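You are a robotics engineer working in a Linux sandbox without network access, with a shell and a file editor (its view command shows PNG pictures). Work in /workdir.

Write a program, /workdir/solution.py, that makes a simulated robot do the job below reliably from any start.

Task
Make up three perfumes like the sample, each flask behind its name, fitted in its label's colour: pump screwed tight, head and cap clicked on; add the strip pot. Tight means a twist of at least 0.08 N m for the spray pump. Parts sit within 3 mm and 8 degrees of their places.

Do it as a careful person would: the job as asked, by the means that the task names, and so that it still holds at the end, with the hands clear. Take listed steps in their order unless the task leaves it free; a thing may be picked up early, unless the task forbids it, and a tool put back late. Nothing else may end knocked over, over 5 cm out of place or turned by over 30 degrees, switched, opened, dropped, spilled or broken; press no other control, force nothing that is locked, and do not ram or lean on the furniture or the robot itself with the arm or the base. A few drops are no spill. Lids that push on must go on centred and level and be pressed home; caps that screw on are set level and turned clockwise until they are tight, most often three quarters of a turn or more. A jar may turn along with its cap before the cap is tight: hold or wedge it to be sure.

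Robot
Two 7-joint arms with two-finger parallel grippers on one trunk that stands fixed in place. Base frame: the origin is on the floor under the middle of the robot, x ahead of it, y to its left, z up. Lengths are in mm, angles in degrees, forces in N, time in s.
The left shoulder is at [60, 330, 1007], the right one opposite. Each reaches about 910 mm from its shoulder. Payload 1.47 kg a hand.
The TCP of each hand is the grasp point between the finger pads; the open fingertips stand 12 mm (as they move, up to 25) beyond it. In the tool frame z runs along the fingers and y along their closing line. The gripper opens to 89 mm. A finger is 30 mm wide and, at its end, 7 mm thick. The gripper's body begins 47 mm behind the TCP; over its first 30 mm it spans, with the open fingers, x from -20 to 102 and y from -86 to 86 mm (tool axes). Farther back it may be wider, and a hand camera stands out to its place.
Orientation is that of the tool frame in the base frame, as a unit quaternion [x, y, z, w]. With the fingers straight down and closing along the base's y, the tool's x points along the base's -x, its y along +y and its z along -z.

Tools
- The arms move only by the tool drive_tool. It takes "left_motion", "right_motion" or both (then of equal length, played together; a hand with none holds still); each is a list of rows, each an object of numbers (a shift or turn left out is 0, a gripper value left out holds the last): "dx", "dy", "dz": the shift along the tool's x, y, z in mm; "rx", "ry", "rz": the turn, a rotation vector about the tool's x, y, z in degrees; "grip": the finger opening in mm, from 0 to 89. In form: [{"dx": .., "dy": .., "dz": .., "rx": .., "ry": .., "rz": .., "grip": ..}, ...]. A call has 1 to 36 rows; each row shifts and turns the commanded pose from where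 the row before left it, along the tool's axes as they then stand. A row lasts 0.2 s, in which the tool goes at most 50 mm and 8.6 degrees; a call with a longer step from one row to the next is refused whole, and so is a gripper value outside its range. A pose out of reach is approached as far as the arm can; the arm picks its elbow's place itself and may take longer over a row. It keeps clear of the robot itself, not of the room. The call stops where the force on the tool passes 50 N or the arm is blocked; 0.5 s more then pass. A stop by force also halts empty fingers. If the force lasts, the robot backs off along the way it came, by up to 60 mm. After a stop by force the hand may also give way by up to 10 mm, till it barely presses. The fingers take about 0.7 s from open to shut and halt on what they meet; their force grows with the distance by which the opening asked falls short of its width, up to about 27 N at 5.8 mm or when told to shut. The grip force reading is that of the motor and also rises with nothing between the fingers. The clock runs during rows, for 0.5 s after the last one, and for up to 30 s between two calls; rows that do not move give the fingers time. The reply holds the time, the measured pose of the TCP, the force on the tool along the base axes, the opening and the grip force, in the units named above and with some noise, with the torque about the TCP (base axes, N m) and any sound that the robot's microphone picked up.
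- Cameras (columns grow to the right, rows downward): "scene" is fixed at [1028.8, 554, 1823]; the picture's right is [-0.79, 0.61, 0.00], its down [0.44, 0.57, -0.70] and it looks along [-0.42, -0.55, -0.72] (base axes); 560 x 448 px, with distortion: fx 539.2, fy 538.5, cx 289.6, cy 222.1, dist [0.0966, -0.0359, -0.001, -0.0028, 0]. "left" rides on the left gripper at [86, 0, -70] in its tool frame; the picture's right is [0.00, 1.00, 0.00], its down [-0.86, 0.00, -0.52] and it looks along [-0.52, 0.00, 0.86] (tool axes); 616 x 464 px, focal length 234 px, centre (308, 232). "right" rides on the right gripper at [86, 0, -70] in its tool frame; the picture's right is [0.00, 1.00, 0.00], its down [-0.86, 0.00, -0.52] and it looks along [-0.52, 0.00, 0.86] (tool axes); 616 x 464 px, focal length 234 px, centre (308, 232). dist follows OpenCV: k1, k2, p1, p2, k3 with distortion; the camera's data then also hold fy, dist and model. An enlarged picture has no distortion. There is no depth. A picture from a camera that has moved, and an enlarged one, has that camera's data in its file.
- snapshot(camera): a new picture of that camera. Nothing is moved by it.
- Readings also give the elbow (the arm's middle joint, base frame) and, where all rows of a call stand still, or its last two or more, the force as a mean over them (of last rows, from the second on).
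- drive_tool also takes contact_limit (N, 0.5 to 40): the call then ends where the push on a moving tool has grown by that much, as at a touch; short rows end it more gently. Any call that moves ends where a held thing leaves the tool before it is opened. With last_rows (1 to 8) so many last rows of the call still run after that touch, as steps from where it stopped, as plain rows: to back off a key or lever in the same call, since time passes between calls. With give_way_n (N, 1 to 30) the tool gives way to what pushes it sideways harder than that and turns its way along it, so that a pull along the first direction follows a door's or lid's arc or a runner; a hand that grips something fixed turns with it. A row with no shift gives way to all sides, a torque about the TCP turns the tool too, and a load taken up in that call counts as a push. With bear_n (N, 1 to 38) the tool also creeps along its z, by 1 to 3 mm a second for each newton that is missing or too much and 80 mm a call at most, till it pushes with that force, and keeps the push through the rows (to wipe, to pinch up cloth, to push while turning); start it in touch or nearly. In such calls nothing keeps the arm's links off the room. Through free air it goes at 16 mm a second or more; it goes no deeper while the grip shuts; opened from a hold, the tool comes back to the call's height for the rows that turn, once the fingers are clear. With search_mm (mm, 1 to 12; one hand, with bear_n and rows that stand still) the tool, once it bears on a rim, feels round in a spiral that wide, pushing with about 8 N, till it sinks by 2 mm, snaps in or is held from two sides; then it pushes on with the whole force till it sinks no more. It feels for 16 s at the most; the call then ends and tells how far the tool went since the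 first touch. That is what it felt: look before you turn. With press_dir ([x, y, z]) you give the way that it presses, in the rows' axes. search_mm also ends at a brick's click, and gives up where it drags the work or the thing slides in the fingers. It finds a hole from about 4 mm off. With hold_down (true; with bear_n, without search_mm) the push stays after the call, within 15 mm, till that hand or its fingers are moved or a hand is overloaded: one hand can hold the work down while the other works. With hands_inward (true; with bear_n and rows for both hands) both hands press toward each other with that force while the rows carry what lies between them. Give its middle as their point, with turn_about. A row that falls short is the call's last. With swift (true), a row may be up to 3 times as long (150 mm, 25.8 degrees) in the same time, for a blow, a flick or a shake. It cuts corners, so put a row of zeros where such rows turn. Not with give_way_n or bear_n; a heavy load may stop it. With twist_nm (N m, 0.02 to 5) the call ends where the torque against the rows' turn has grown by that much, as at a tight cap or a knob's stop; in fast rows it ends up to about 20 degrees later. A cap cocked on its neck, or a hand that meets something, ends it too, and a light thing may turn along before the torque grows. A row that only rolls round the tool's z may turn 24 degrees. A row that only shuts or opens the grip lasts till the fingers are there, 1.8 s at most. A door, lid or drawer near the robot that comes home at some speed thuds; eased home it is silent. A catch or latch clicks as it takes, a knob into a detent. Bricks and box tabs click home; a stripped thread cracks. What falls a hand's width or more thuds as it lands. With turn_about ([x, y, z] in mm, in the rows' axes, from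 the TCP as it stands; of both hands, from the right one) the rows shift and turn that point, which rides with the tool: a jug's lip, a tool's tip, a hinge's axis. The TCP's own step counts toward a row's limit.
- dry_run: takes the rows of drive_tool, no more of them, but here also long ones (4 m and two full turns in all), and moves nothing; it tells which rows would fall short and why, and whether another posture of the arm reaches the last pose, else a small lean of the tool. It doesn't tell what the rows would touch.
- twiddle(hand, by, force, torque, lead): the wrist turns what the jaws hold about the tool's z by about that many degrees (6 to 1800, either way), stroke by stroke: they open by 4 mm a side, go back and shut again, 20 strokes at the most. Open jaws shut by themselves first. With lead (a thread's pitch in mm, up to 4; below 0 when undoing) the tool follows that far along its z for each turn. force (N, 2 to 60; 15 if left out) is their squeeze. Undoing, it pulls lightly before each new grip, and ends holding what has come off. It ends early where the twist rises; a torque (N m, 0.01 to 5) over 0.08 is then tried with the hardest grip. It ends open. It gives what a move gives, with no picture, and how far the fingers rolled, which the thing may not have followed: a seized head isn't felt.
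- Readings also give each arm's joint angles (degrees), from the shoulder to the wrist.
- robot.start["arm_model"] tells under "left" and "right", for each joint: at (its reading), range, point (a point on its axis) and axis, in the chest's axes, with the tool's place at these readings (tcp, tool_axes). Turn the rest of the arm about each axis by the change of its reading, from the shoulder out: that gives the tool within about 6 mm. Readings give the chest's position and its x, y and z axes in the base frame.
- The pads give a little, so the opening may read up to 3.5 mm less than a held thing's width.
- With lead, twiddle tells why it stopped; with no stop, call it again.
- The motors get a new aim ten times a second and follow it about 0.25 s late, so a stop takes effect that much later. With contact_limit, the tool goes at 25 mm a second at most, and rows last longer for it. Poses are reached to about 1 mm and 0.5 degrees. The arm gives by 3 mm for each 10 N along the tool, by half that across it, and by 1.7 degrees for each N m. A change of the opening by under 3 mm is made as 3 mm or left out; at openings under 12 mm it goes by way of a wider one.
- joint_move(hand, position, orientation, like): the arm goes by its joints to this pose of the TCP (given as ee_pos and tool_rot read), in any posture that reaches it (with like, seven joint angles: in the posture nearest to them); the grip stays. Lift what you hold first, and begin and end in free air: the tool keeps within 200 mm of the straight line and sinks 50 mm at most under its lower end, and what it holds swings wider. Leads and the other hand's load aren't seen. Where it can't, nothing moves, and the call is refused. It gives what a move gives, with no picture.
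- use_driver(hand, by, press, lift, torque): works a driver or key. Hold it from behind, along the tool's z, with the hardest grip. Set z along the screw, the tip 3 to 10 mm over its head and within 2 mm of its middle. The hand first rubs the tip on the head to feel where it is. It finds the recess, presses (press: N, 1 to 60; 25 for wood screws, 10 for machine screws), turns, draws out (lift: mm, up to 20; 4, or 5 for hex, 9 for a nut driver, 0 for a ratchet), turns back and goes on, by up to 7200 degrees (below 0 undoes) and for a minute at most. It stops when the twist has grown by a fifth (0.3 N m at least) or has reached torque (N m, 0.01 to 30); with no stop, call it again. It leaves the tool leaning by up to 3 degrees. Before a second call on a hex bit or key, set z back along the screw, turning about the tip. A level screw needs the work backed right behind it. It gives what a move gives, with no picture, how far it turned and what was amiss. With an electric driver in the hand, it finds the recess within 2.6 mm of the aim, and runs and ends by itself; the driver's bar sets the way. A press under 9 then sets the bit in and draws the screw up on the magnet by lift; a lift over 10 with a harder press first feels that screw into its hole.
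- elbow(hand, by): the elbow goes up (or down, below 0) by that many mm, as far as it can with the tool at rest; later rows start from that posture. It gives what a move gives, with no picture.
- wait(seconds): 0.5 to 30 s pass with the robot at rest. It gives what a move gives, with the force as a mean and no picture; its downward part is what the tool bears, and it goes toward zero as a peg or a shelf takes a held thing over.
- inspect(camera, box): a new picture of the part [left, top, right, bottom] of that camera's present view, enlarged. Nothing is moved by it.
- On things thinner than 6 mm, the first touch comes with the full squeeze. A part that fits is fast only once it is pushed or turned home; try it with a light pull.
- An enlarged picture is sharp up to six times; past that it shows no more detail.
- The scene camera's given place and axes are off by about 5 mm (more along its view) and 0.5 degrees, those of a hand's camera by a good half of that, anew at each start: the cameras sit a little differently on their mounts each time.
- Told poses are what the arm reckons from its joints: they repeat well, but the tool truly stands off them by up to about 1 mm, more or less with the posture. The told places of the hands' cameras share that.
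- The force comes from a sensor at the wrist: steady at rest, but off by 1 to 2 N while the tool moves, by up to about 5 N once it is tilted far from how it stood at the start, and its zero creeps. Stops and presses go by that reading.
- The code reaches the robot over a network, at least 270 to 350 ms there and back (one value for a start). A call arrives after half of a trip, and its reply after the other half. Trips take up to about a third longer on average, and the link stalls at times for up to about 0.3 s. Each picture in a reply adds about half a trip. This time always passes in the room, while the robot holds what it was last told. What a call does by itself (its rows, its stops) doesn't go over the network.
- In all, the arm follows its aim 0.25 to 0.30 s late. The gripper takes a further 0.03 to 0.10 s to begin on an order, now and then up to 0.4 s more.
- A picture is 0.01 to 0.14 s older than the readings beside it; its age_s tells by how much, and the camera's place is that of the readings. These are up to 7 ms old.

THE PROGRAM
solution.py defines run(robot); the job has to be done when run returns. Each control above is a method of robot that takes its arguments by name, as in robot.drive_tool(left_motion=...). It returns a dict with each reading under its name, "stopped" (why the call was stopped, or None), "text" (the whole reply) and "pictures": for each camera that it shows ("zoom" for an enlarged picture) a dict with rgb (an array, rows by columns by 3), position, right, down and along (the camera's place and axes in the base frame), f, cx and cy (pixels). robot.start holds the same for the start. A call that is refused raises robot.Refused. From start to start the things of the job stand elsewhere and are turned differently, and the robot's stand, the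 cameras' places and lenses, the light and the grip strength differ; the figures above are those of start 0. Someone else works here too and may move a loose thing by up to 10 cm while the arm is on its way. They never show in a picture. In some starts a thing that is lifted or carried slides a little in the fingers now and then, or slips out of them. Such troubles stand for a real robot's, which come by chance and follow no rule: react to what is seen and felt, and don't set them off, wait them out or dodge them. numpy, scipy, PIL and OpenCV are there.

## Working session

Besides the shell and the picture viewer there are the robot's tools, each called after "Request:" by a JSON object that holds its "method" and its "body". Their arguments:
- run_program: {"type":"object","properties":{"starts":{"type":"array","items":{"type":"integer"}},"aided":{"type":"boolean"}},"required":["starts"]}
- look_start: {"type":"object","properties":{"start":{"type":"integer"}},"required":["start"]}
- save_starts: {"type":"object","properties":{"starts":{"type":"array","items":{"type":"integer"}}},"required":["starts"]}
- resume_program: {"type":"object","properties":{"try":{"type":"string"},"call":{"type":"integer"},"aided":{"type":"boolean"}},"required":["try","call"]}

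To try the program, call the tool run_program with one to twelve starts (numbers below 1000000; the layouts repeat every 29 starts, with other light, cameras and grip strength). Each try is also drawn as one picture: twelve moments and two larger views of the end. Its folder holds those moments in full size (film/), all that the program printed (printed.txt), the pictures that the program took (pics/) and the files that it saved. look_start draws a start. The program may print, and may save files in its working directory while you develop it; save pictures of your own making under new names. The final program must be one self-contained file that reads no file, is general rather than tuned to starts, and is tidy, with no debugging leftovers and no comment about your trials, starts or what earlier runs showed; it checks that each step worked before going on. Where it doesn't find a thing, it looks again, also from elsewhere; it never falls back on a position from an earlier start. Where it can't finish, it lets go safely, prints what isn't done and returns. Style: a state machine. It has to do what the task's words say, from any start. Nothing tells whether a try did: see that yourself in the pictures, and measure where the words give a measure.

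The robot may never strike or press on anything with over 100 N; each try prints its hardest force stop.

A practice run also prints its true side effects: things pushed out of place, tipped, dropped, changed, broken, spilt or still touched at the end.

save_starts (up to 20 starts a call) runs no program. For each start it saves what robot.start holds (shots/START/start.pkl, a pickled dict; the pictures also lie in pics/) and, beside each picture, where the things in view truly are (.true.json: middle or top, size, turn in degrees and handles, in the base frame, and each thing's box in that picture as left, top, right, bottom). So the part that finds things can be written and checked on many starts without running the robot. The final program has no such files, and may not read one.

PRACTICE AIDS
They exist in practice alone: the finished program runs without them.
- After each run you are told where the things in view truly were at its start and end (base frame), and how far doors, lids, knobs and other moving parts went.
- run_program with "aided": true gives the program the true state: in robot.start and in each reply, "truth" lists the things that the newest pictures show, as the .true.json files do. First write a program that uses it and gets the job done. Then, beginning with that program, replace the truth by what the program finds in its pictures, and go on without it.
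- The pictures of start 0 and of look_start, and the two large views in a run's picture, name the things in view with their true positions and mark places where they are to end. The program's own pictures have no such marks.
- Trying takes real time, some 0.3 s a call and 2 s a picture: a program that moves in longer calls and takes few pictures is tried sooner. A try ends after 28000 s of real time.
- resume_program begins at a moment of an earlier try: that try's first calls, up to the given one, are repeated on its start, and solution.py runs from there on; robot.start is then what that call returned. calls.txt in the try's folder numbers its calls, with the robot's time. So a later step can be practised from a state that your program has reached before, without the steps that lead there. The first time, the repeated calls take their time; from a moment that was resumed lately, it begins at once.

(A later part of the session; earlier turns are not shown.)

```bash
cd /workdir; cat > tr2.py <<'E'
import json,sys,glob,pickle
for s in map(int,sys.argv[1:]):
    seen={}
    for c in ['scene','left','right']:
        for t in json.load(open(f'shots/{s}/pics/000_{c}.true.json'))['things']:
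            seen[(t['name'],tuple(t['centre']))]=t
    st=pickle.load(open(f'shots/{s}/start.pkl','rb'))
    print('== start',s, st['left_ee_pos'],st['right_ee_pos'])
    out={}
    for k in sorted(seen):
        t=seen[k]; out.setdefault(t['name'],[]).append('(%d,%d,%d y%d%s)'%(*t['centre'],t['yaw'],' TILT%d'%t['tilt'] if t['tilt'] else ''))
    print('  ','; '.join(k.replace(' flask','').replace('flask ','').replace('spray ','')+' '+''.join(v) for k,v in out.items()))
E
python3 tr2.py $(seq 10 31)
```

```text
== start 10 [408.9, 216.7, 1045.6] [388.0, -54.2, 1064.2]
   cedar (686,190,799 y-110); craft board (615,0,787 y-90); cap (546,268,786 y-90)(616,268,786 y-90)(682,252,782 y-116 TILT90); iris (618,210,799 y-8); perfume stand (593,0,779 y-90); rose (546,190,799 y-82); sample spray (703,32,818 y-90); head (537,-255,774 y-90)(587,-255,774 y-90)(651,-241,774 y-72); pump (547,-190,805 y-90)(615,-190,805 y-90)(683,-190,805 y-90); strip pot (609,-370,775 y178 TILT90)
== start 11 [427.4, 179.6, 1021.8] [464.8, -650.0, 1039.1]
   cedar (788,154,799 y-154); cap (646,218,786 y-90)(716,218,786 y-90)(786,218,786 y-90); iris (714,156,799 y12); perfume stand (692,-50,779 y-90); rose (646,140,799 y-82); head (637,-305,774 y-90)(673,-290,774 y105)(753,-295,774 y-66); pump (647,-240,805 y-90)(715,-240,805 y-90)(783,-240,805 y-90); strip pot (655,-415,801 y-169)
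== start 12 [429.2, 344.3, 1017.8] [410.4, -524.6, 1107.7]
   cedar (735,190,799 y-110); cap (602,252,782 y-179 TILT90)(665,268,786 y-90)(754,258,782 y-107 TILT90); iris (665,190,799 y-75); nail polish cap (810,411,799 y-88)(812,457,799 y-102); rose (595,190,799 y-82); head (587,-240,774 y-159)(638,-255,774 y-90)(688,-255,774 y-90); pump (598,-190,805 y-90)(666,-190,805 y-90)(734,-190,805 y-90); strip pot (562,0,809 y-37)
== start 13 [437.4, 149.5, 1047.8] [429.1, -172.9, 1043.2]
   cedar (736,40,799 y-110); craft board (665,-150,787 y-90); cap (583,107,782 y130 TILT90)(648,124,782 y51 TILT90)(736,118,786 y-90); iris (653,55,799 y131); perfume stand (642,-150,779 y-90); rose (596,40,799 y-82); sample spray (752,-118,818 y-90); head (572,-419,774 y-100)(637,-405,774 y-90)(687,-405,774 y-90); pump (597,-340,805 y-90)(665,-340,805 y-90)(733,-340,805 y-90); strip pot (763,-466,809 y25)
== start 14 [440.4, 407.7, 1092.9] [384.7, -70.4, 1057.0]
   cedar (686,240,799 y-110); craft board (615,50,787 y-90); cap (546,318,786 y-90)(616,318,786 y-90)(692,332,782 y156 TILT90); iris (616,240,799 y-75); perfume stand (593,50,779 y-90); rose (546,240,799 y-82); sample spray (703,82,818 y-90); head (537,-205,774 y-90)(590,-222,774 y52)(637,-205,774 y-90); pump (547,-140,805 y-90)(615,-140,805 y-90)(683,-140,805 y-90); strip pot (569,-333,801 y-100)
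== start 15 [400.8, 232.0, 1039.8] [432.0, -165.8, 1066.8]
   cedar (674,126,799 y118); craft board (615,-50,787 y-90); cap (530,220,782 y-165 TILT90)(611,201,782 y97 TILT90)(686,218,786 y-90); iris (607,130,799 y7); perfume stand (592,-50,779 y-90); rose (546,140,799 y-82); sample spray (702,-18,818 y-90); head (523,-291,774 y131)(587,-305,774 y-90)(637,-305,774 y-90); pump (547,-240,805 y-90)(615,-240,805 y-90)(683,-240,805 y-90); strip pot (510,-334,809 y0)
== start 16 [341.9, 191.0, 1113.3] [438.4, -146.2, 1028.4]
   cedar (736,90,799 y-110); craft board (665,-100,787 y-90); cap (596,187,782 y-2 TILT90)(652,170,782 y11 TILT90)(736,168,786 y-90); iris (671,80,799 y133); perfume stand (642,-100,779 y-90); rose (596,90,799 y-82); sample spray (752,-68,818 y-90); head (587,-355,774 y-90)(637,-355,774 y-90)(687,-355,774 y-90); pump (597,-290,805 y-90)(665,-290,805 y-90)(733,-290,805 y-90); strip pot (730,-237,809 y144)
== start 17 [426.3, 254.4, 1034.4] [452.1, -99.1, 1053.6]
   cedar (735,140,799 y-110); craft board (665,-50,787 y-90); cap (595,218,786 y-90)(665,218,786 y-90)(721,209,782 y134 TILT90); iris (665,140,799 y-75); perfume stand (643,-50,779 y-90); rose (595,140,799 y-82); sample spray (752,-18,818 y-90); head (574,-316,774 y7)(638,-305,774 y-90)(688,-305,774 y-90); pump (598,-240,805 y-90)(666,-240,805 y-90)(734,-240,805 y-90); strip pot (701,-425,775 y2 TILT90)
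== start 18 [477.4, 239.1, 1012.1] [359.7, -595.8, 1100.8]
   cedar (691,79,799 y12); cap (546,168,786 y-90)(616,168,786 y-90)(686,168,786 y-90); iris (615,90,799 y-75); nail polish bottle (760,311,782 y-88); nail polish cap (760,311,799 y-88)(762,357,799 y-102); rose (553,75,799 y-78); head (538,-355,774 y-90)(588,-355,774 y-90); pump (548,-290,805 y-90)(616,-290,805 y-90)(684,-290,805 y-90); strip pot (720,-404,809 y-164); tool pot (795,260,810 y-90)
== start 19 [420.0, 194.9, 1081.1] [450.0, -105.7, 1011.2]
   cedar (736,140,799 y-110); craft board (665,-50,787 y-90); cap (583,228,782 y-164 TILT90)(666,218,786 y-90)(736,218,786 y-90); iris (666,140,799 y-75); perfume stand (642,-50,779 y-90); rose (587,132,799 y-58); sample spray (752,-18,818 y-90); head (590,-290,774 y-82)(637,-305,774 y-90)(684,-295,774 y-117); pump (597,-240,805 y-90)(665,-240,805 y-90)(733,-240,805 y-90); strip pot (850,-247,775 y-94 TILT91)
== start 20 [387.4, 252.7, 1095.6] [450.6, -104.6, 1024.3]
   cedar (686,240,799 y-110); craft board (615,50,787 y-90); cap (541,334,782 y-75 TILT90)(605,323,782 y-157 TILT90)(686,318,786 y-90); iris (616,240,799 y-75); perfume stand (593,50,779 y-90); rose (546,240,799 y-82); sample spray (703,82,818 y-90); head (553,-203,774 y-28)(587,-205,774 y-90)(637,-205,774 y-90); pump (547,-140,805 y-90)(604,-169,779 y135 TILT90)(683,-140,805 y-90); strip pot (685,-364,801 y176)
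== start 21 [450.9, 317.6, 1045.6] [389.4, -45.8, 1061.7]
   cedar (686,190,799 y-110); craft board (615,0,787 y-90); cap (554,284,782 y-156 TILT90)(620,278,782 y-130 TILT90)(686,268,786 y-90); iris (619,173,799 y97); nail polish cap (760,411,799 y-88); perfume stand (592,0,779 y-90); rose (565,172,799 y-23); head (537,-255,774 y-90)(587,-255,774 y-90)(620,-241,774 y-116); pump (547,-190,805 y-90)(615,-190,805 y-90)(683,-190,805 y-90); strip pot (802,-151,775 y88 TILT91)
== start 22 [426.6, 179.9, 1072.1] [468.6, -645.5, 1042.1]
   cedar (767,136,799 y74); cap (646,218,786 y-90)(698,235,782 y158 TILT90)(774,232,782 y116 TILT90); iris (716,140,799 y-75); rose (633,134,799 y6); head (637,-305,774 y-90)(687,-305,774 y-90)(737,-285,774 y41); pump (647,-240,805 y-90)(715,-240,805 y-90)(783,-240,805 y-90); strip pot (734,-425,775 y2 TILT90)
== start 23 [346.0, 183.3, 1115.8] [443.0, -133.6, 1063.8]
   cedar (672,110,799 y-12); craft board (615,-100,787 y-90); cap (546,168,786 y-90)(626,165,782 y167 TILT90)(686,168,786 y-90); iris (616,90,799 y-75); perfume stand (592,-100,779 y-90); rose (552,110,799 y-123); sample spray (702,-68,818 y-90); head (537,-355,774 y-90)(587,-355,774 y-90)(637,-355,774 y-90); pump (547,-290,805 y-90)(615,-290,805 y-90)(702,-260,778 y79 TILT88); strip pot (652,-469,775 y2 TILT90)
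== start 24 [392.7, 245.2, 1073.9] [452.5, -99.2, 1049.7]
   cedar (736,190,799 y-110); craft board (665,0,787 y-90); cap (612,280,782 y-6 TILT90)(666,268,786 y-90)(723,284,782 y-174 TILT90); iris (651,186,799 y-115); perfume stand (642,0,779 y-90); rose (596,190,799 y-82); sample spray (753,32,818 y-90); head (587,-255,774 y-90)(637,-255,774 y-90)(691,-242,774 y141); pump (597,-190,805 y-90)(665,-190,805 y-90)(733,-190,805 y-90); strip pot (566,-315,809 y176)
== start 25 [393.1, 243.8, 1077.7] [407.5, -528.6, 1028.9]
   cedar (736,190,799 y-110); cap (596,268,786 y-90)(666,268,786 y-90)(736,268,786 y-90); iris (672,208,799 y17); rose (596,190,799 y-82); head (587,-255,774 y-90)(637,-255,774 y-90)(687,-255,774 y-90); pump (597,-190,805 y-90)(665,-190,805 y-90)(733,-190,805 y-90); strip pot (715,-64,809 y84)
== start 26 [486.8, 316.1, 1029.1] [473.6, -638.9, 1012.2]
   cedar (686,140,799 y-110); cap (536,221,782 y-107 TILT90)(616,218,786 y-90)(686,218,786 y-90); iris (616,140,799 y-75); nail polish bottle (760,361,782 y-88); nail polish cap (760,361,799 y-88)(762,407,799 y-102); rose (546,140,799 y-82); head (537,-305,774 y-90)(587,-305,774 y-90)(637,-305,774 y-90); pump (529,-218,779 y35 TILT90)(615,-240,805 y-90)(683,-240,805 y-90); strip pot (674,-340,809 y-85)
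== start 27 [397.5, 236.8, 1102.3] [379.7, -94.1, 1102.0]
   cedar (697,126,799 y-40); craft board (615,-50,787 y-90); cap (553,206,782 y-70 TILT90)(615,218,786 y-90)(685,218,786 y-90); iris (615,140,799 y-75); perfume stand (593,-50,779 y-90); rose (565,121,799 y69); sample spray (702,-18,818 y-90); head (559,-294,774 y70)(601,-312,774 y162)(638,-305,774 y-90); pump (548,-240,805 y-90)(616,-240,805 y-90)(684,-240,805 y-90); strip pot (797,-178,776 y-84 TILT90)
== start 28 [512.5, 401.0, 1037.4] [390.0, -35.8, 1095.2]
   cedar (686,240,799 y-110); cap (546,318,786 y-90)(616,318,786 y-90)(697,337,782 y179 TILT90); iris (616,240,799 y-75); nail polish bottle (760,461,782 y-88); nail polish cap (760,461,799 y-88)(762,507,799 y-102); rose (546,240,799 y-82); head (537,-205,774 y-90)(590,-214,774 y111)(637,-205,774 y-90); pump (547,-140,805 y-90)(615,-140,805 y-90)(683,-140,805 y-90); strip pot (729,-361,801 y13)
== start 29 [371.8, 123.0, 1111.2] [432.7, -164.3, 1058.4]
   cedar (736,40,799 y-110); craft board (665,-150,787 y-90); cap (596,118,786 y-90)(666,118,786 y-90)(736,118,786 y-90); iris (667,51,799 y59); perfume stand (642,-150,779 y-90); rose (590,56,799 y17); sample spray (752,-118,818 y-90); head (587,-405,774 y-90)(640,-389,774 y-63)(701,-387,774 y16); pump (597,-340,805 y-90)(665,-340,805 y-90)(733,-340,805 y-90); strip pot (675,-462,809 y-55)
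== start 30 [394.7, 241.5, 1114.8] [395.3, -548.8, 1056.4]
   cedar (736,190,799 y-110); cap (605,256,782 y95 TILT90)(666,268,786 y-90)(736,268,786 y-90); iris (648,195,799 y26); rose (596,190,799 y-82); head (587,-255,774 y-90)(653,-241,774 y77)(687,-255,774 y-90); pump (611,-163,779 y46 TILT90)(665,-190,805 y-90)(733,-190,805 y-90); strip pot (650,-304,809 y-115)
== start 31 [438.6, 147.5, 1062.5] [358.3, -597.3, 1050.8]
   cedar (799,93,799 y-9); cap (641,151,782 y174 TILT90)(734,170,782 y-144 TILT90)(786,168,786 y-90); iris (716,90,799 y-75); rose (646,90,799 y-82); head (637,-355,774 y-90)(687,-355,774 y-90)(737,-355,774 y-90); pump (647,-290,805 y-90)(715,-290,805 y-90)(783,-290,805 y-90); strip pot (633,-393,809 y82)
```

```bash
mkdir -p /workdir/dev; cd /workdir/dev; cat > lib0.py <<'E'
import math, time, json
import numpy as np
from scipy.spatial.transform import Rotation as Rot

def rotv(v):
    return Rot.from_rotvec(np.asarray(v, float), degrees=True).as_matrix()
DOWN = np.diag([-1.0, 1.0, -1.0])
def tool(yaw=0.0, pitch=0.0):
    """yaw about base z; pitch>0 points the fingers away from the camera side"""
    return rotv([0,0,yaw]) @ rotv([0,-pitch,0]) @ DOWN

class Bot:
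    def __init__(s, robot):
        s.r = robot; s.last = robot.start
    def pose(s, h):
        return np.array(s.last[h+'_ee_pos'], float), Rot.from_quat(s.last[h+'_tool_rot']).as_matrix()
    def rows(s, p0, R0, p1, R1, step=40, turn=8.0):
        rv = Rot.from_matrix(R0.T @ R1).as_rotvec(degrees=True)
        n = max(1, math.ceil(np.linalg.norm(p1-p0)/step), math.ceil(np.linalg.norm(rv)/turn))
        out = []
        for k in range(n):
            d = (R0 @ rotv(rv*k/n)).T @ ((p1-p0)/n)
            out.append(dict(dx=float(d[0]), dy=float(d[1]), dz=float(d[2]), rx=float(rv[0]/n), ry=float(rv[1]/n), rz=float(rv[2]/n)))
        return out
    def drive(s, h, rows, **kw):
        s.last = s.r.drive_tool(**{h+'_motion': rows}, **kw)
        return s.last
    def move(s, h, p, R=None, step=40, turn=8.0, grip=None, **kw):
        p0, R0 = s.pose(h)
        if R is None: R = R0
        p = np.asarray(p, float)
        rows = s.rows(p0, R0, p, R, step, turn)
        if grip is not None: rows[0]['grip'] = grip
        for i in range(0, len(rows), 36):
            s.drive(h, rows[i:i+36], **kw)
            if s.last['stopped']: break
        q, Q = s.pose(h)
        print('move', h, np.round(p,1), 'err', np.round(q-p,1), np.round(Rot.from_matrix(Q@R.T).as_rotvec(degrees=True),1), 'F', s.last[h+'_contact_force'], 't', s.last['time_s'], s.last['stopped'], list(s.last.get('pictures',{})))
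        return s.last
    def zoom(s, h, pt, k=4):
        p, R = s.pose(h)
        c = p + R @ [86,0,-70]
        v = R.T @ (np.asarray(pt,float) - c)
        z = v @ [-0.517,0,0.856]
        u = 308 + 234*v[1]/z; w = 232 + 234*(v @ [-0.856,0,-0.517])/z
        a, b = 308/k, 232/k
        u = min(max(u,a),616-a); w = min(max(w,b),464-b)
        r = s.r.inspect(camera=h, box=[int(u-a), int(w-b), int(u+a), int(w+b)])
        return r
E
cat > e1.py <<'E'
def run(robot):
    b = Bot(robot)
    print(robot.start.keys())
    b.move('left', [520, 0, 950], tool(0))
    print(b.last['text'])
    r = robot.snapshot(camera='left'); print(r['text'], r.keys())
    r = b.zoom('left', [642,-150,790], 2); print(r['text'], {k:v for k,v in r['pictures']['zoom'].items() if k!='rgb'}, r['pictures']['zoom']['rgb'].shape)
    b.zoom('left', [660,80,790], 2)
    b.move('left', [560, -120, 900], tool(0, 20))
    b.zoom('left', [752,-118,818], 4)
    b.zoom('left', [642,-150,790], 1.5)
    b.move('left', [560, 60, 900], tool(0, 20))
    b.zoom('left', [660,50,800], 3)
    b.zoom('left', [660,118,800], 3)
    b.move('left', [420, 250, 1050], tool(0))
    b.move('right', [560, -400, 900], tool(0))
    robot.snapshot(camera='right')
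    b.zoom('right', [598,-340,830], 6)
    b.zoom('right', [588,-405,774], 6)
    b.zoom('right', [675,-462,809], 4)
    b.move('right', [600, -450, 900], tool(70, 20))
    robot.snapshot(camera='right')
    b.zoom('right', [640,-390,780], 3)
    b.zoom('right', [666,-340,830], 6)
    b.move('right', [420, -450, 1050], tool(0))
E
cat lib0.py e1.py > ../solution.py
```

```text
(no output)
```

Request:
{"method": "run_program", "body": {"starts": [0], "aided": true}}

```text
start 0: the program ran to its end; ended at 27 s after 21 calls; force stops 0; side effects: none; picture: runs/004_start0/film.png
truly, at the start (base frame, mm): iris flask middle [667.0, 51.0, 799.0], turned 59.0 degrees; cedar flask middle [735.0, 40.0, 799.0], turned -110.0 degrees; rose flask middle [590.0, 56.0, 799.0], turned 17.0 degrees; strip pot middle [675.0, -462.0, 809.0], turned -55.0 degrees; spray pump middle [734.0, -340.0, 805.0], turned -90.0 degrees; spray head middle [588.0, -405.0, 774.0], turned -90.0 degrees; flask cap middle [735.0, 118.0, 786.0], turned -90.0 degrees; spray pump middle [598.0, -340.0, 805.0], turned -90.0 degrees; flask cap middle [665.0, 118.0, 786.0], turned -90.0 degrees; spray pump middle [666.0, -340.0, 805.0], turned -90.0 degrees; flask cap middle [595.0, 118.0, 786.0], turned -90.0 degrees
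truly, at the end (base frame, mm): iris flask middle [667.0, 51.0, 799.0], turned 59.0 degrees; cedar flask middle [735.0, 40.0, 799.0], turned -110.0 degrees; rose flask middle [590.0, 56.0, 799.0], turned 17.0 degrees; strip pot middle [675.0, -462.0, 809.0], turned -55.0 degrees; spray pump middle [734.0, -340.0, 805.0], turned -90.0 degrees; spray head middle [588.0, -405.0, 774.0], turned -90.0 degrees; flask cap middle [735.0, 118.0, 786.0], turned -90.0 degrees; spray pump middle [598.0, -340.0, 805.0], turned -90.0 degrees; spray head middle [640.0, -389.0, 774.0], turned -63.0 degrees; flask cap middle [665.0, 118.0, 786.0], turned -90.0 degrees; spray pump middle [666.0, -340.0, 805.0], turned -90.0 degrees; spray head middle [701.0, -387.0, 774.0], turned 16.0 degrees; flask cap middle [595.0, 118.0, 786.0], turned -90.0 degrees
truly, parts that move: palette lid turns from 0 (shut) to 115 (open) degrees: -0 at the start, -0 to -0 on the way, -0 at the end; middle bench drawer slides from 0 (shut) to 280 (open) mm: 0 at the start, 0 to 0 on the way, 0 at the end; right bench drawer slides from 0 (shut) to 280 (open) mm: 0 at the start, 0 to 0 on the way, 0 at the end
dict_keys(['stopped', 'text', 'time_s', 'left_ee_pos', 'left_tool_rot', 'left_contact_force', 'left_moment', 'left_opening', 'left_grip_force', 'left_joint angles', 'left_elbow', 'right_ee_pos', 'right_tool_rot', 'right_contact_force', 'right_moment', 'right_opening', 'right_grip_force', 'right_joint angles', 'right_elbow', 'chest position', 'chest axes', 'truth', 'pictures', 'arm_model'])
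move left [520.   0. 950.] err [0.8 0.5 0.5] [0. 0. 0.] F [0.2, 0.1, -0.3] t 2.9 None []
time_s: 2.9
left_ee_pos: [520.8, 0.5, 950.5]
left_tool_rot: [0.0, 1.0, 0.0, 0.0]
left_contact_force: [0.2, 0.1, -0.3]
left_moment: [-0.01, 0.03, 0.0]
left_opening: 88.8
left_grip_force: 0.0
left_joint angles: [57.6, 21.1, -26.1, 94.7, 9.9, 66.6, -150.9]
left_elbow: [159.9, 215.9, 1263.1]
right_ee_pos: [338.4, -617.9, 1105.7]
right_tool_rot: [0.0, 1.0, 0.001, 0.0]
right_contact_force: [-0.4, 0.1, -0.4]
right_moment: [-0.01, -0.06, 0.0]
right_opening: 88.8
right_grip_force: 0.1
right_joint angles: [-54.9, -14.8, 7.6, 109.4, 1.9, 85.3, 132.2]
right_elbow: [52.1, -305.8, 1304.2]
left joints allow a turn about the tool's z of: [30.0, -350.0]
chest position: [0.1, -0.1, 1007.1]
chest axes: [[1.0, 0.0, 0.0], [0.0, 1.0, 0.0], [0.0, 0.0, 1.0]]
taken dict_keys(['stopped', 'text', 'taken', 'truth', 'pictures'])
2.00 times; it has an f, cx and cy of its own {'position': array([ 4.3430e+02, -6.0000e-01,  1.0201e+03]), 'right': array([-4.e-04,  1.e+00, -4.e-04]), 'down': array([8.561e-01, 6.000e-04, 5.168e-01]), 'along': array([ 5.168e-01, -1.000e-04, -8.561e-01]), 'f': 467.6, 'cx': 540.0, 'cy': 144.0, 'age_s': 0.096} (464, 616, 3)
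move left [ 560. -120.  900.] err [-1.4  0.4 -0.6] [0.2 0.2 0.2] F [0.7, 0.0, -0.3] t 6.2 None []
move left [560.  60. 900.] err [ 0.8 -0.7 -0.5] [-0.2 -0.  -0. ] F [0.3, 0.2, -0.5] t 9.8 None []
move left [ 420.  250. 1050.] err [-0.5  0.2 -0.5] [-0.1 -0.6 -0.1] F [0.0, -0.1, 0.1] t 13.4 None []
move right [ 560. -400.  900.] err [-0.7 -1.  -0.1] [0. 0. 0.] F [0.2, 0.0, -0.1] t 17.0 None []
move right [ 600. -450.  900.] err [0.7 1.  0.3] [-0.2 -0.   0.1] F [0.4, 0.0, -0.1] t 22.6 None []
move right [ 420. -450. 1050.] err [ 0.   0.4 -0.6] [ 0.5 -0.1 -0.2] F [-0.3, -0.4, -0.4] t 27.1 None []
```

```bash
cd /workdir; ls runs/004_start0 runs/004_start0/pics; cat runs/004_start0/calls.txt
cat > mont.py <<'E'
import sys,cv2,numpy as np
out=sys.argv[1]; cols=int(sys.argv[2]); fs=sys.argv[3:]
ims=[cv2.imread(f) for f in fs]
h=max(i.shape[0] for i in ims); w=max(i.shape[1] for i in ims)
ims=[cv2.putText(cv2.copyMakeBorder(i,0,h-i.shape[0],0,w-i.shape[1],0),f.split('/')[-1],(4,14),0,0.5,(0,255,255),1) for i,f in zip(ims,fs)]
while len(ims)%cols: ims.append(np.zeros_like(ims[0]))
cv2.imwrite(out,np.vstack([np.hstack(ims[i:i+cols]) for i in range(0,len(ims),cols)]))
E
python3 mont.py v/m.png 3 $(ls runs/004_start0/pics/*.png | grep -v 000_ | head -7); python3 mont.py v/m2.png 3 $(ls runs/004_start0/pics/*.png | grep -v 000_ | tail -n +8)
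```

```text
runs/004_start0:
calls.txt
film
film.png
pics
printed.txt
solution.py

runs/004_start0/pics:
000_left.json
000_left.png
000_right.json
000_right.png
000_scene.json
000_scene.png
002_left.json
002_left.png
003_zoom.json
003_zoom.png
004_zoom.json
004_zoom.png
007_zoom.json
007_zoom.png
008_zoom.json
008_zoom.png
010_zoom.json
010_zoom.png
011_zoom.json
011_zoom.png
015_right.json
015_right.png
016_zoom.json
016_zoom.png
017_zoom.json
017_zoom.png
018_zoom.json
018_zoom.png
021_right.json
021_right.png
022_zoom.json
022_zoom.png
023_zoom.json
023_zoom.png
1 2.9 s drive_tool
2 3.2 s snapshot
3 3.8 s inspect
4 4.3 s inspect
5 6.2 s drive_tool
6 6.6 s inspect
7 7.0 s inspect
8 9.8 s drive_tool
9 10.1 s inspect
10 10.6 s inspect
11 13.4 s drive_tool
12 17.0 s drive_tool
13 17.4 s snapshot
14 17.8 s inspect
15 18.4 s inspect
16 18.9 s inspect
17 22.6 s drive_tool
18 23.0 s snapshot
19 23.6 s inspect
20 24.1 s inspect
21 27.1 s drive_tool
```

View /workdir/v/m.png

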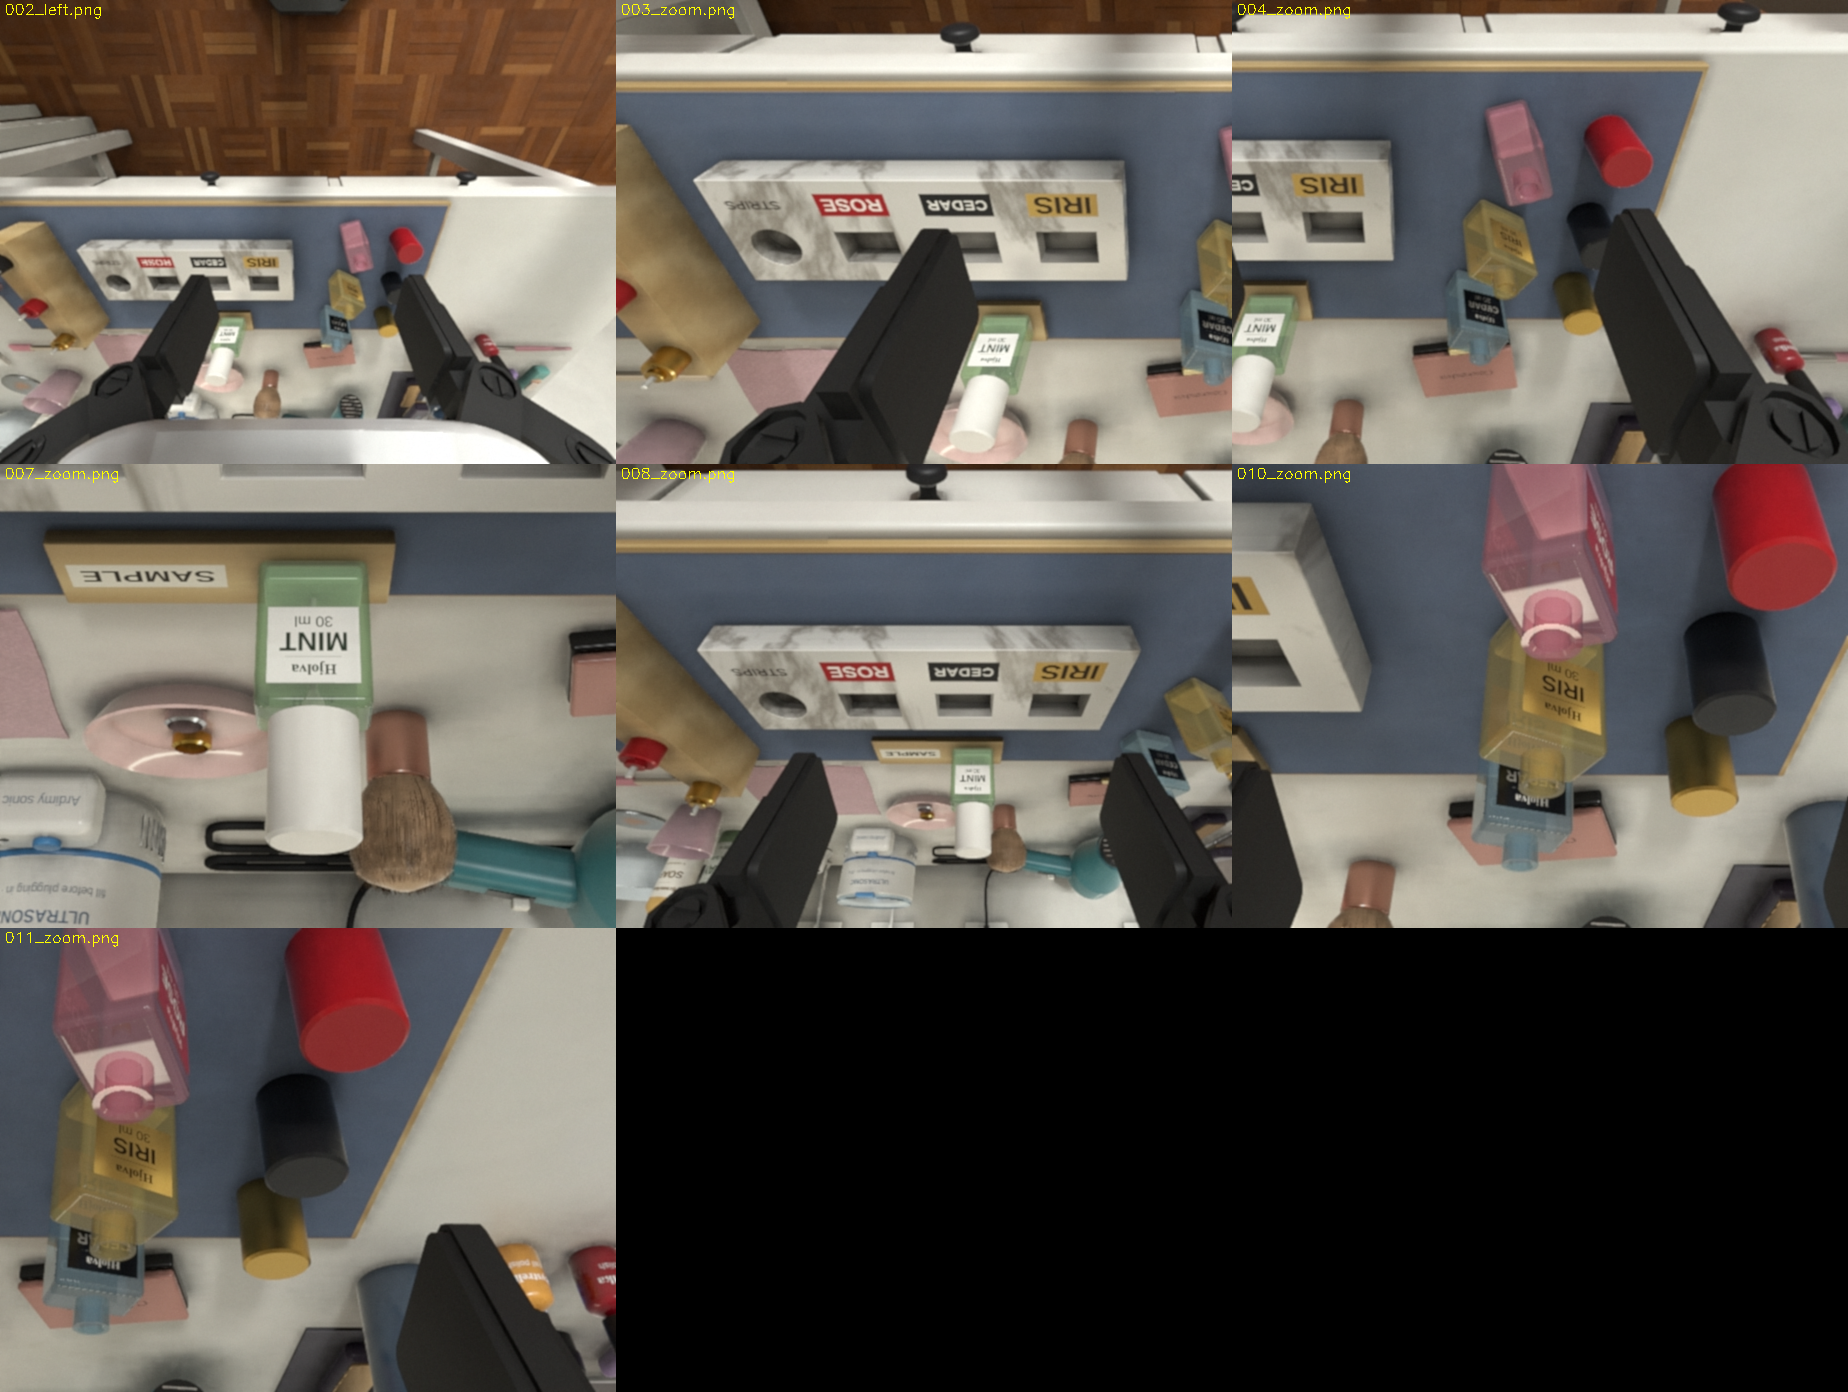

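View /workdir/v/m2.png

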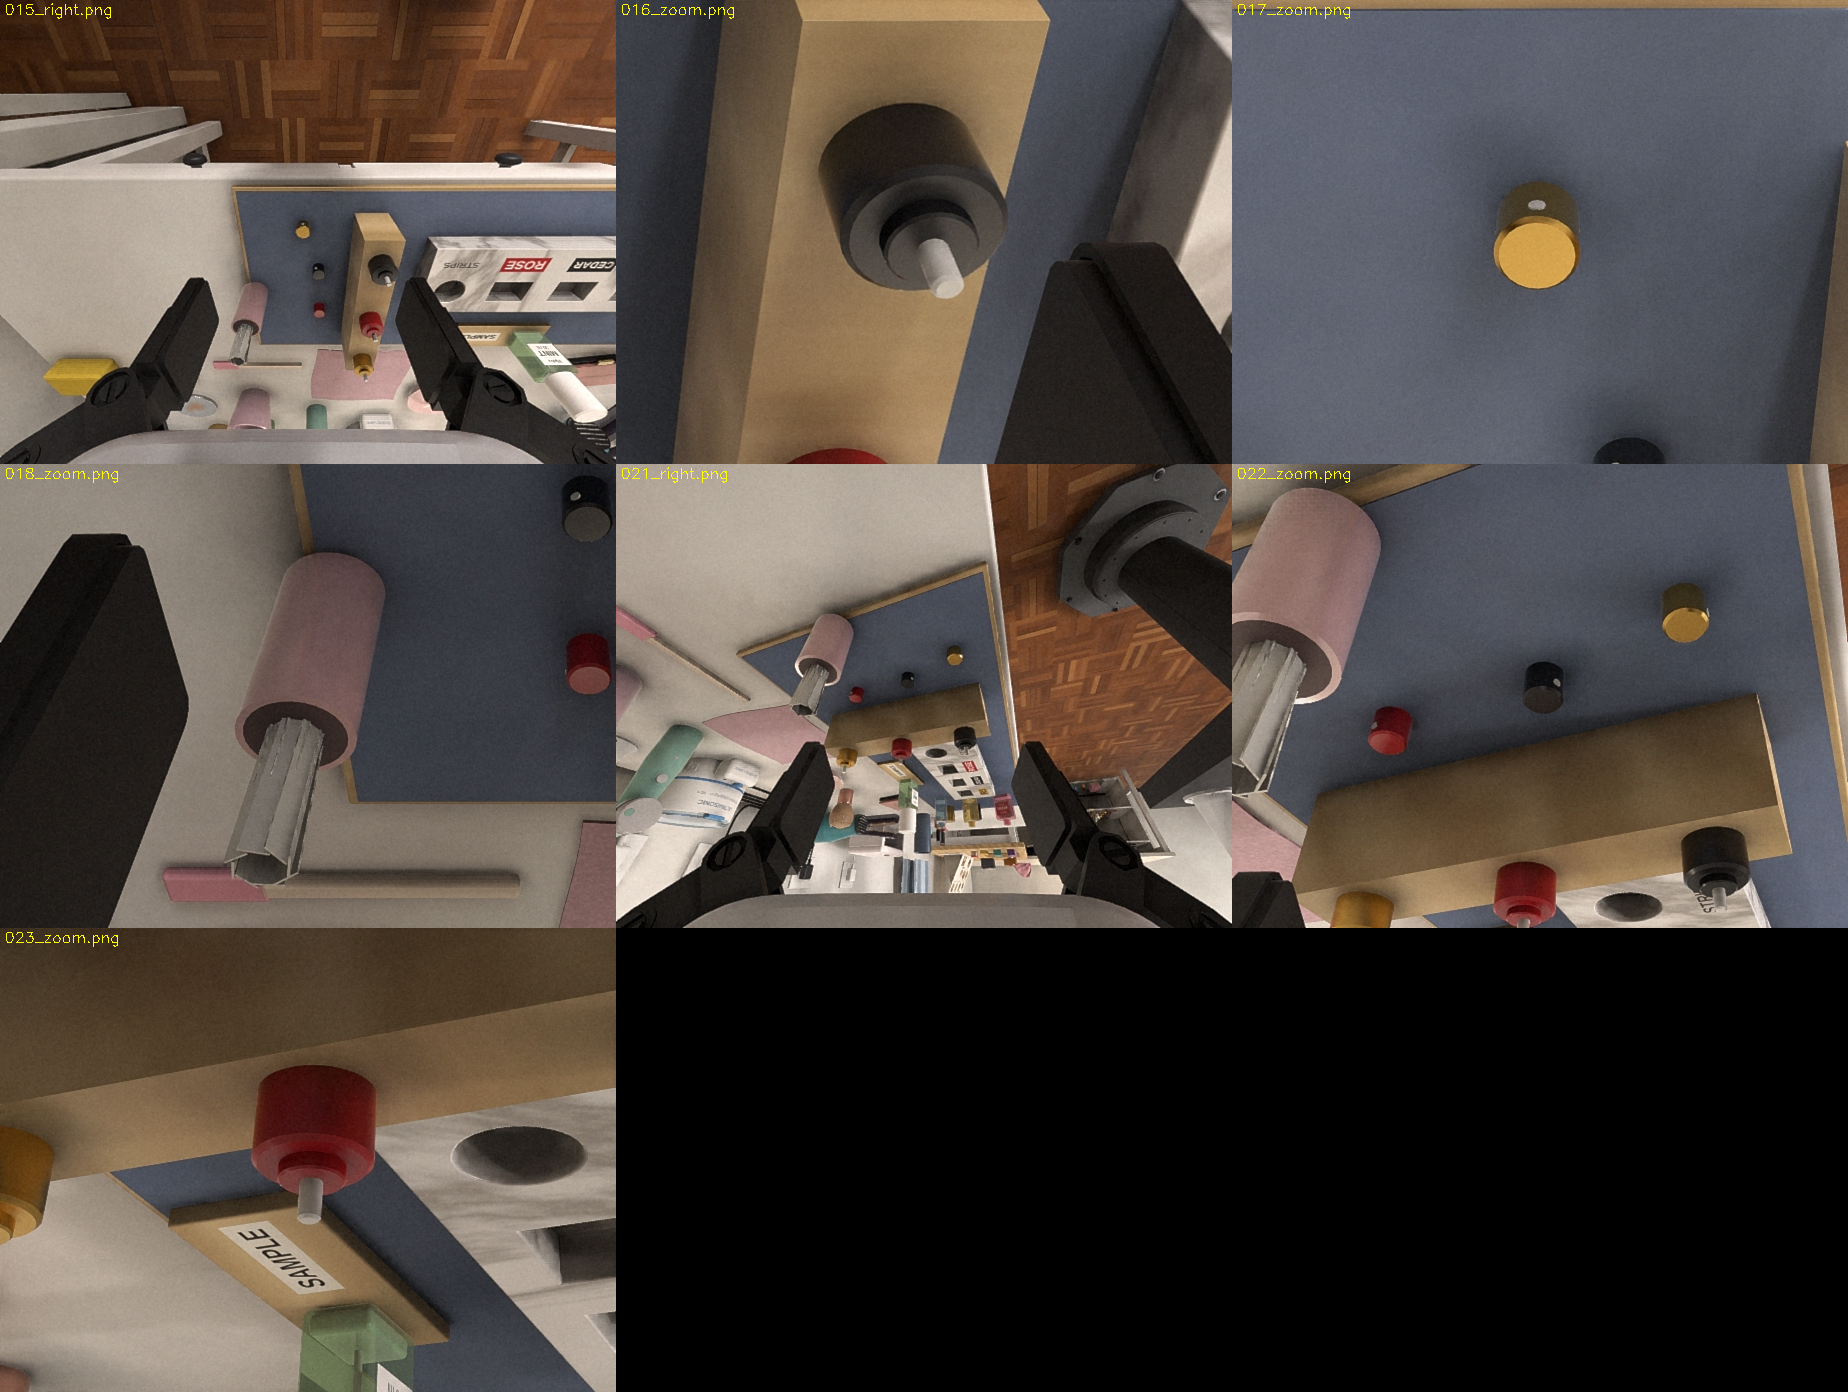

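View /workdir/runs/004_start0/film.png

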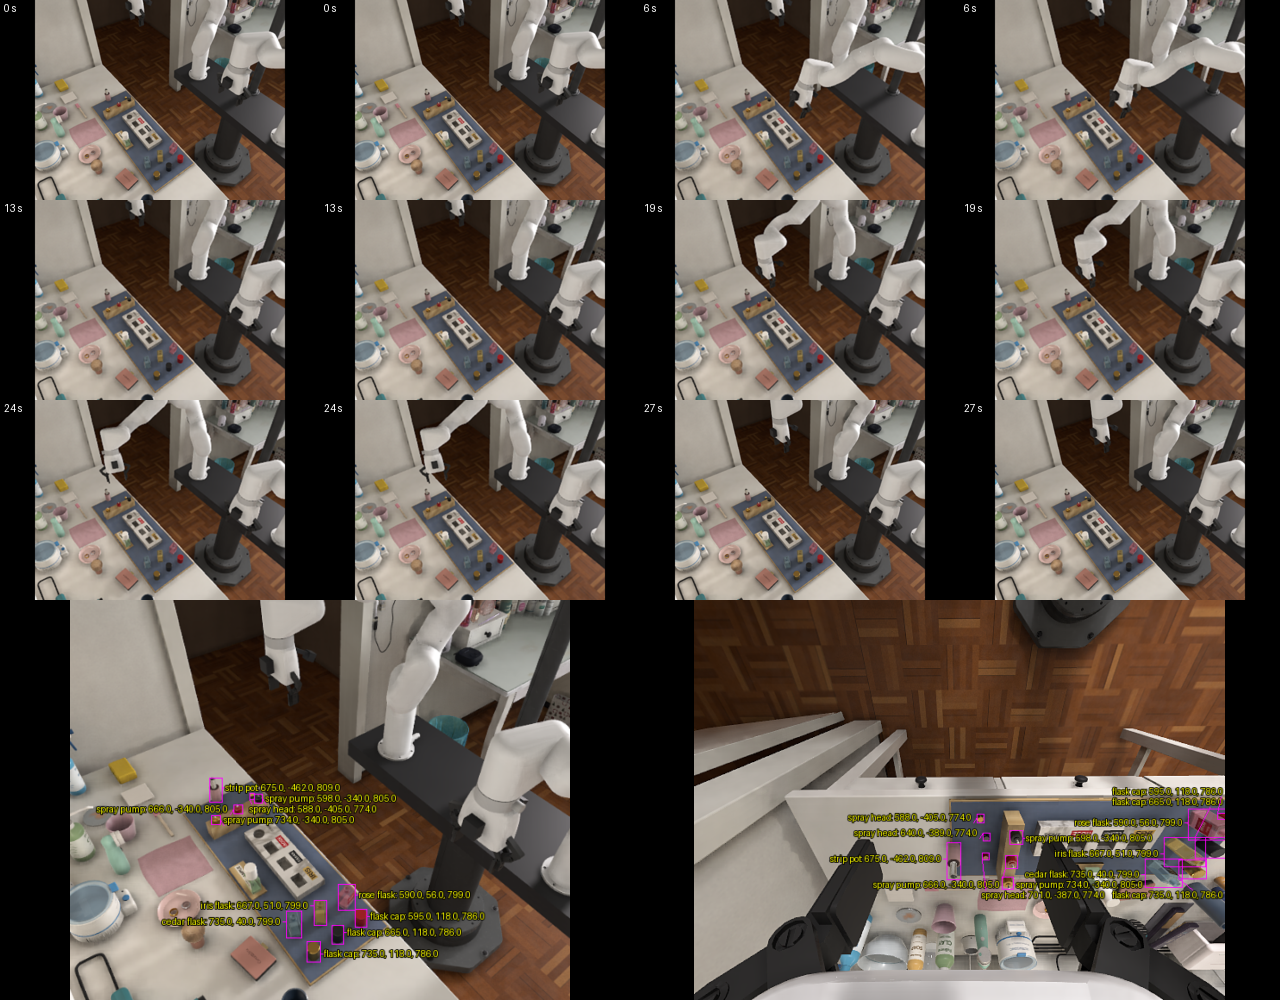

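```bash
cd /workdir
python3 -c "
import pickle,numpy as np,cv2
from scipy.spatial.transform import Rotation as Rot
np.set_printoptions(precision=2,suppress=True)
crops=[]
for s in range(12):
    st=pickle.load(open(f'shots/{s}/start.pkl','rb'))
    o=[]
    for h in ('left','right'):
        p=st['pictures'][h]; R=Rot.from_quat(st[h+'_tool_rot']).as_matrix()
        o+= [R.T@(p['position']-st[h+'_ee_pos']), R.T@p['along'], p['f'],p['cx'],p['cy'],p.get('dist')]
    print(s,*o)
    crops.append(st['pictures']['left']['rgb'][250:464,130:490])
m=np.vstack([np.hstack(crops[r*4:r*4+4]) for r in range(3)])
cv2.imwrite('v/m.png',m[...,::-1])
"
```

```text
0 [ 86.2  -0.6 -69.6] [-0.52 -0.    0.86] 233.8 308.0 232.0 None [ 85.8   -0.26 -70.6 ] [-0.52 -0.    0.86] 233.8 308.0 232.0 None
1 [ 86.26  -0.76 -69.47] [-0.52 -0.    0.86] 233.8 308.0 232.0 None [ 85.8  -0.5 -70.2] [-0.52 -0.    0.86] 233.8 308.0 232.0 None
2 [ 86.5   -0.97 -69.4 ] [-0.52  0.    0.86] 233.8 308.0 232.0 None [ 85.8   -0.41 -70.8 ] [-0.52  0.    0.86] 233.8 308.0 232.0 None
3 [ 86.16  -0.8  -69.57] [-0.52  0.    0.86] 233.8 308.0 232.0 None [ 85.7   -0.43 -70.5 ] [-0.52  0.    0.86] 233.8 308.0 232.0 None
4 [ 86.    -0.67 -69.8 ] [-0.52 -0.    0.86] 233.8 308.0 232.0 None [ 85.7   -0.27 -70.4 ] [-0.52  0.    0.86] 233.8 308.0 232.0 None
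5 [ 86.26  -0.9  -69.07] [-0.52  0.    0.86] 233.8 308.0 232.0 None [ 85.8   -0.34 -70.4 ] [-0.52  0.    0.86] 233.8 308.0 232.0 None
6 [ 86.22  -0.69 -69.45] [-0.52  0.    0.86] 233.8 308.0 232.0 None [ 85.74  -0.25 -70.73] [-0.52 -0.    0.86] 233.8 308.0 232.0 None
7 [ 86.3  -0.7 -69.2] [-0.52  0.    0.86] 233.8 308.0 232.0 None [ 85.7   -0.47 -70.4 ] [-0.52  0.    0.86] 233.8 308.0 232.0 None
8 [ 86.3   -0.73 -69.8 ] [-0.52 -0.    0.86] 233.8 308.0 232.0 None [ 85.4  -0.4 -70.6] [-0.52 -0.    0.86] 233.8 308.0 232.0 None
9 [ 86.3   -0.97 -69.6 ] [-0.52  0.    0.86] 233.8 308.0 232.0 None [ 85.6   -0.41 -70.6 ] [-0.52  0.    0.86] 233.8 308.0 232.0 None
10 [ 86.46  -0.6  -69.57] [-0.52 -0.    0.86] 233.8 308.0 232.0 None [ 85.56  -0.17 -70.77] [-0.52  0.    0.86] 233.8 308.0 232.0 None
11 [ 86.26  -0.76 -69.37] [-0.52 -0.    0.86] 233.8 308.0 232.0 None [ 85.9   0.  -70.5] [-0.52  0.    0.86] 233.8 308.0 232.0 None
```

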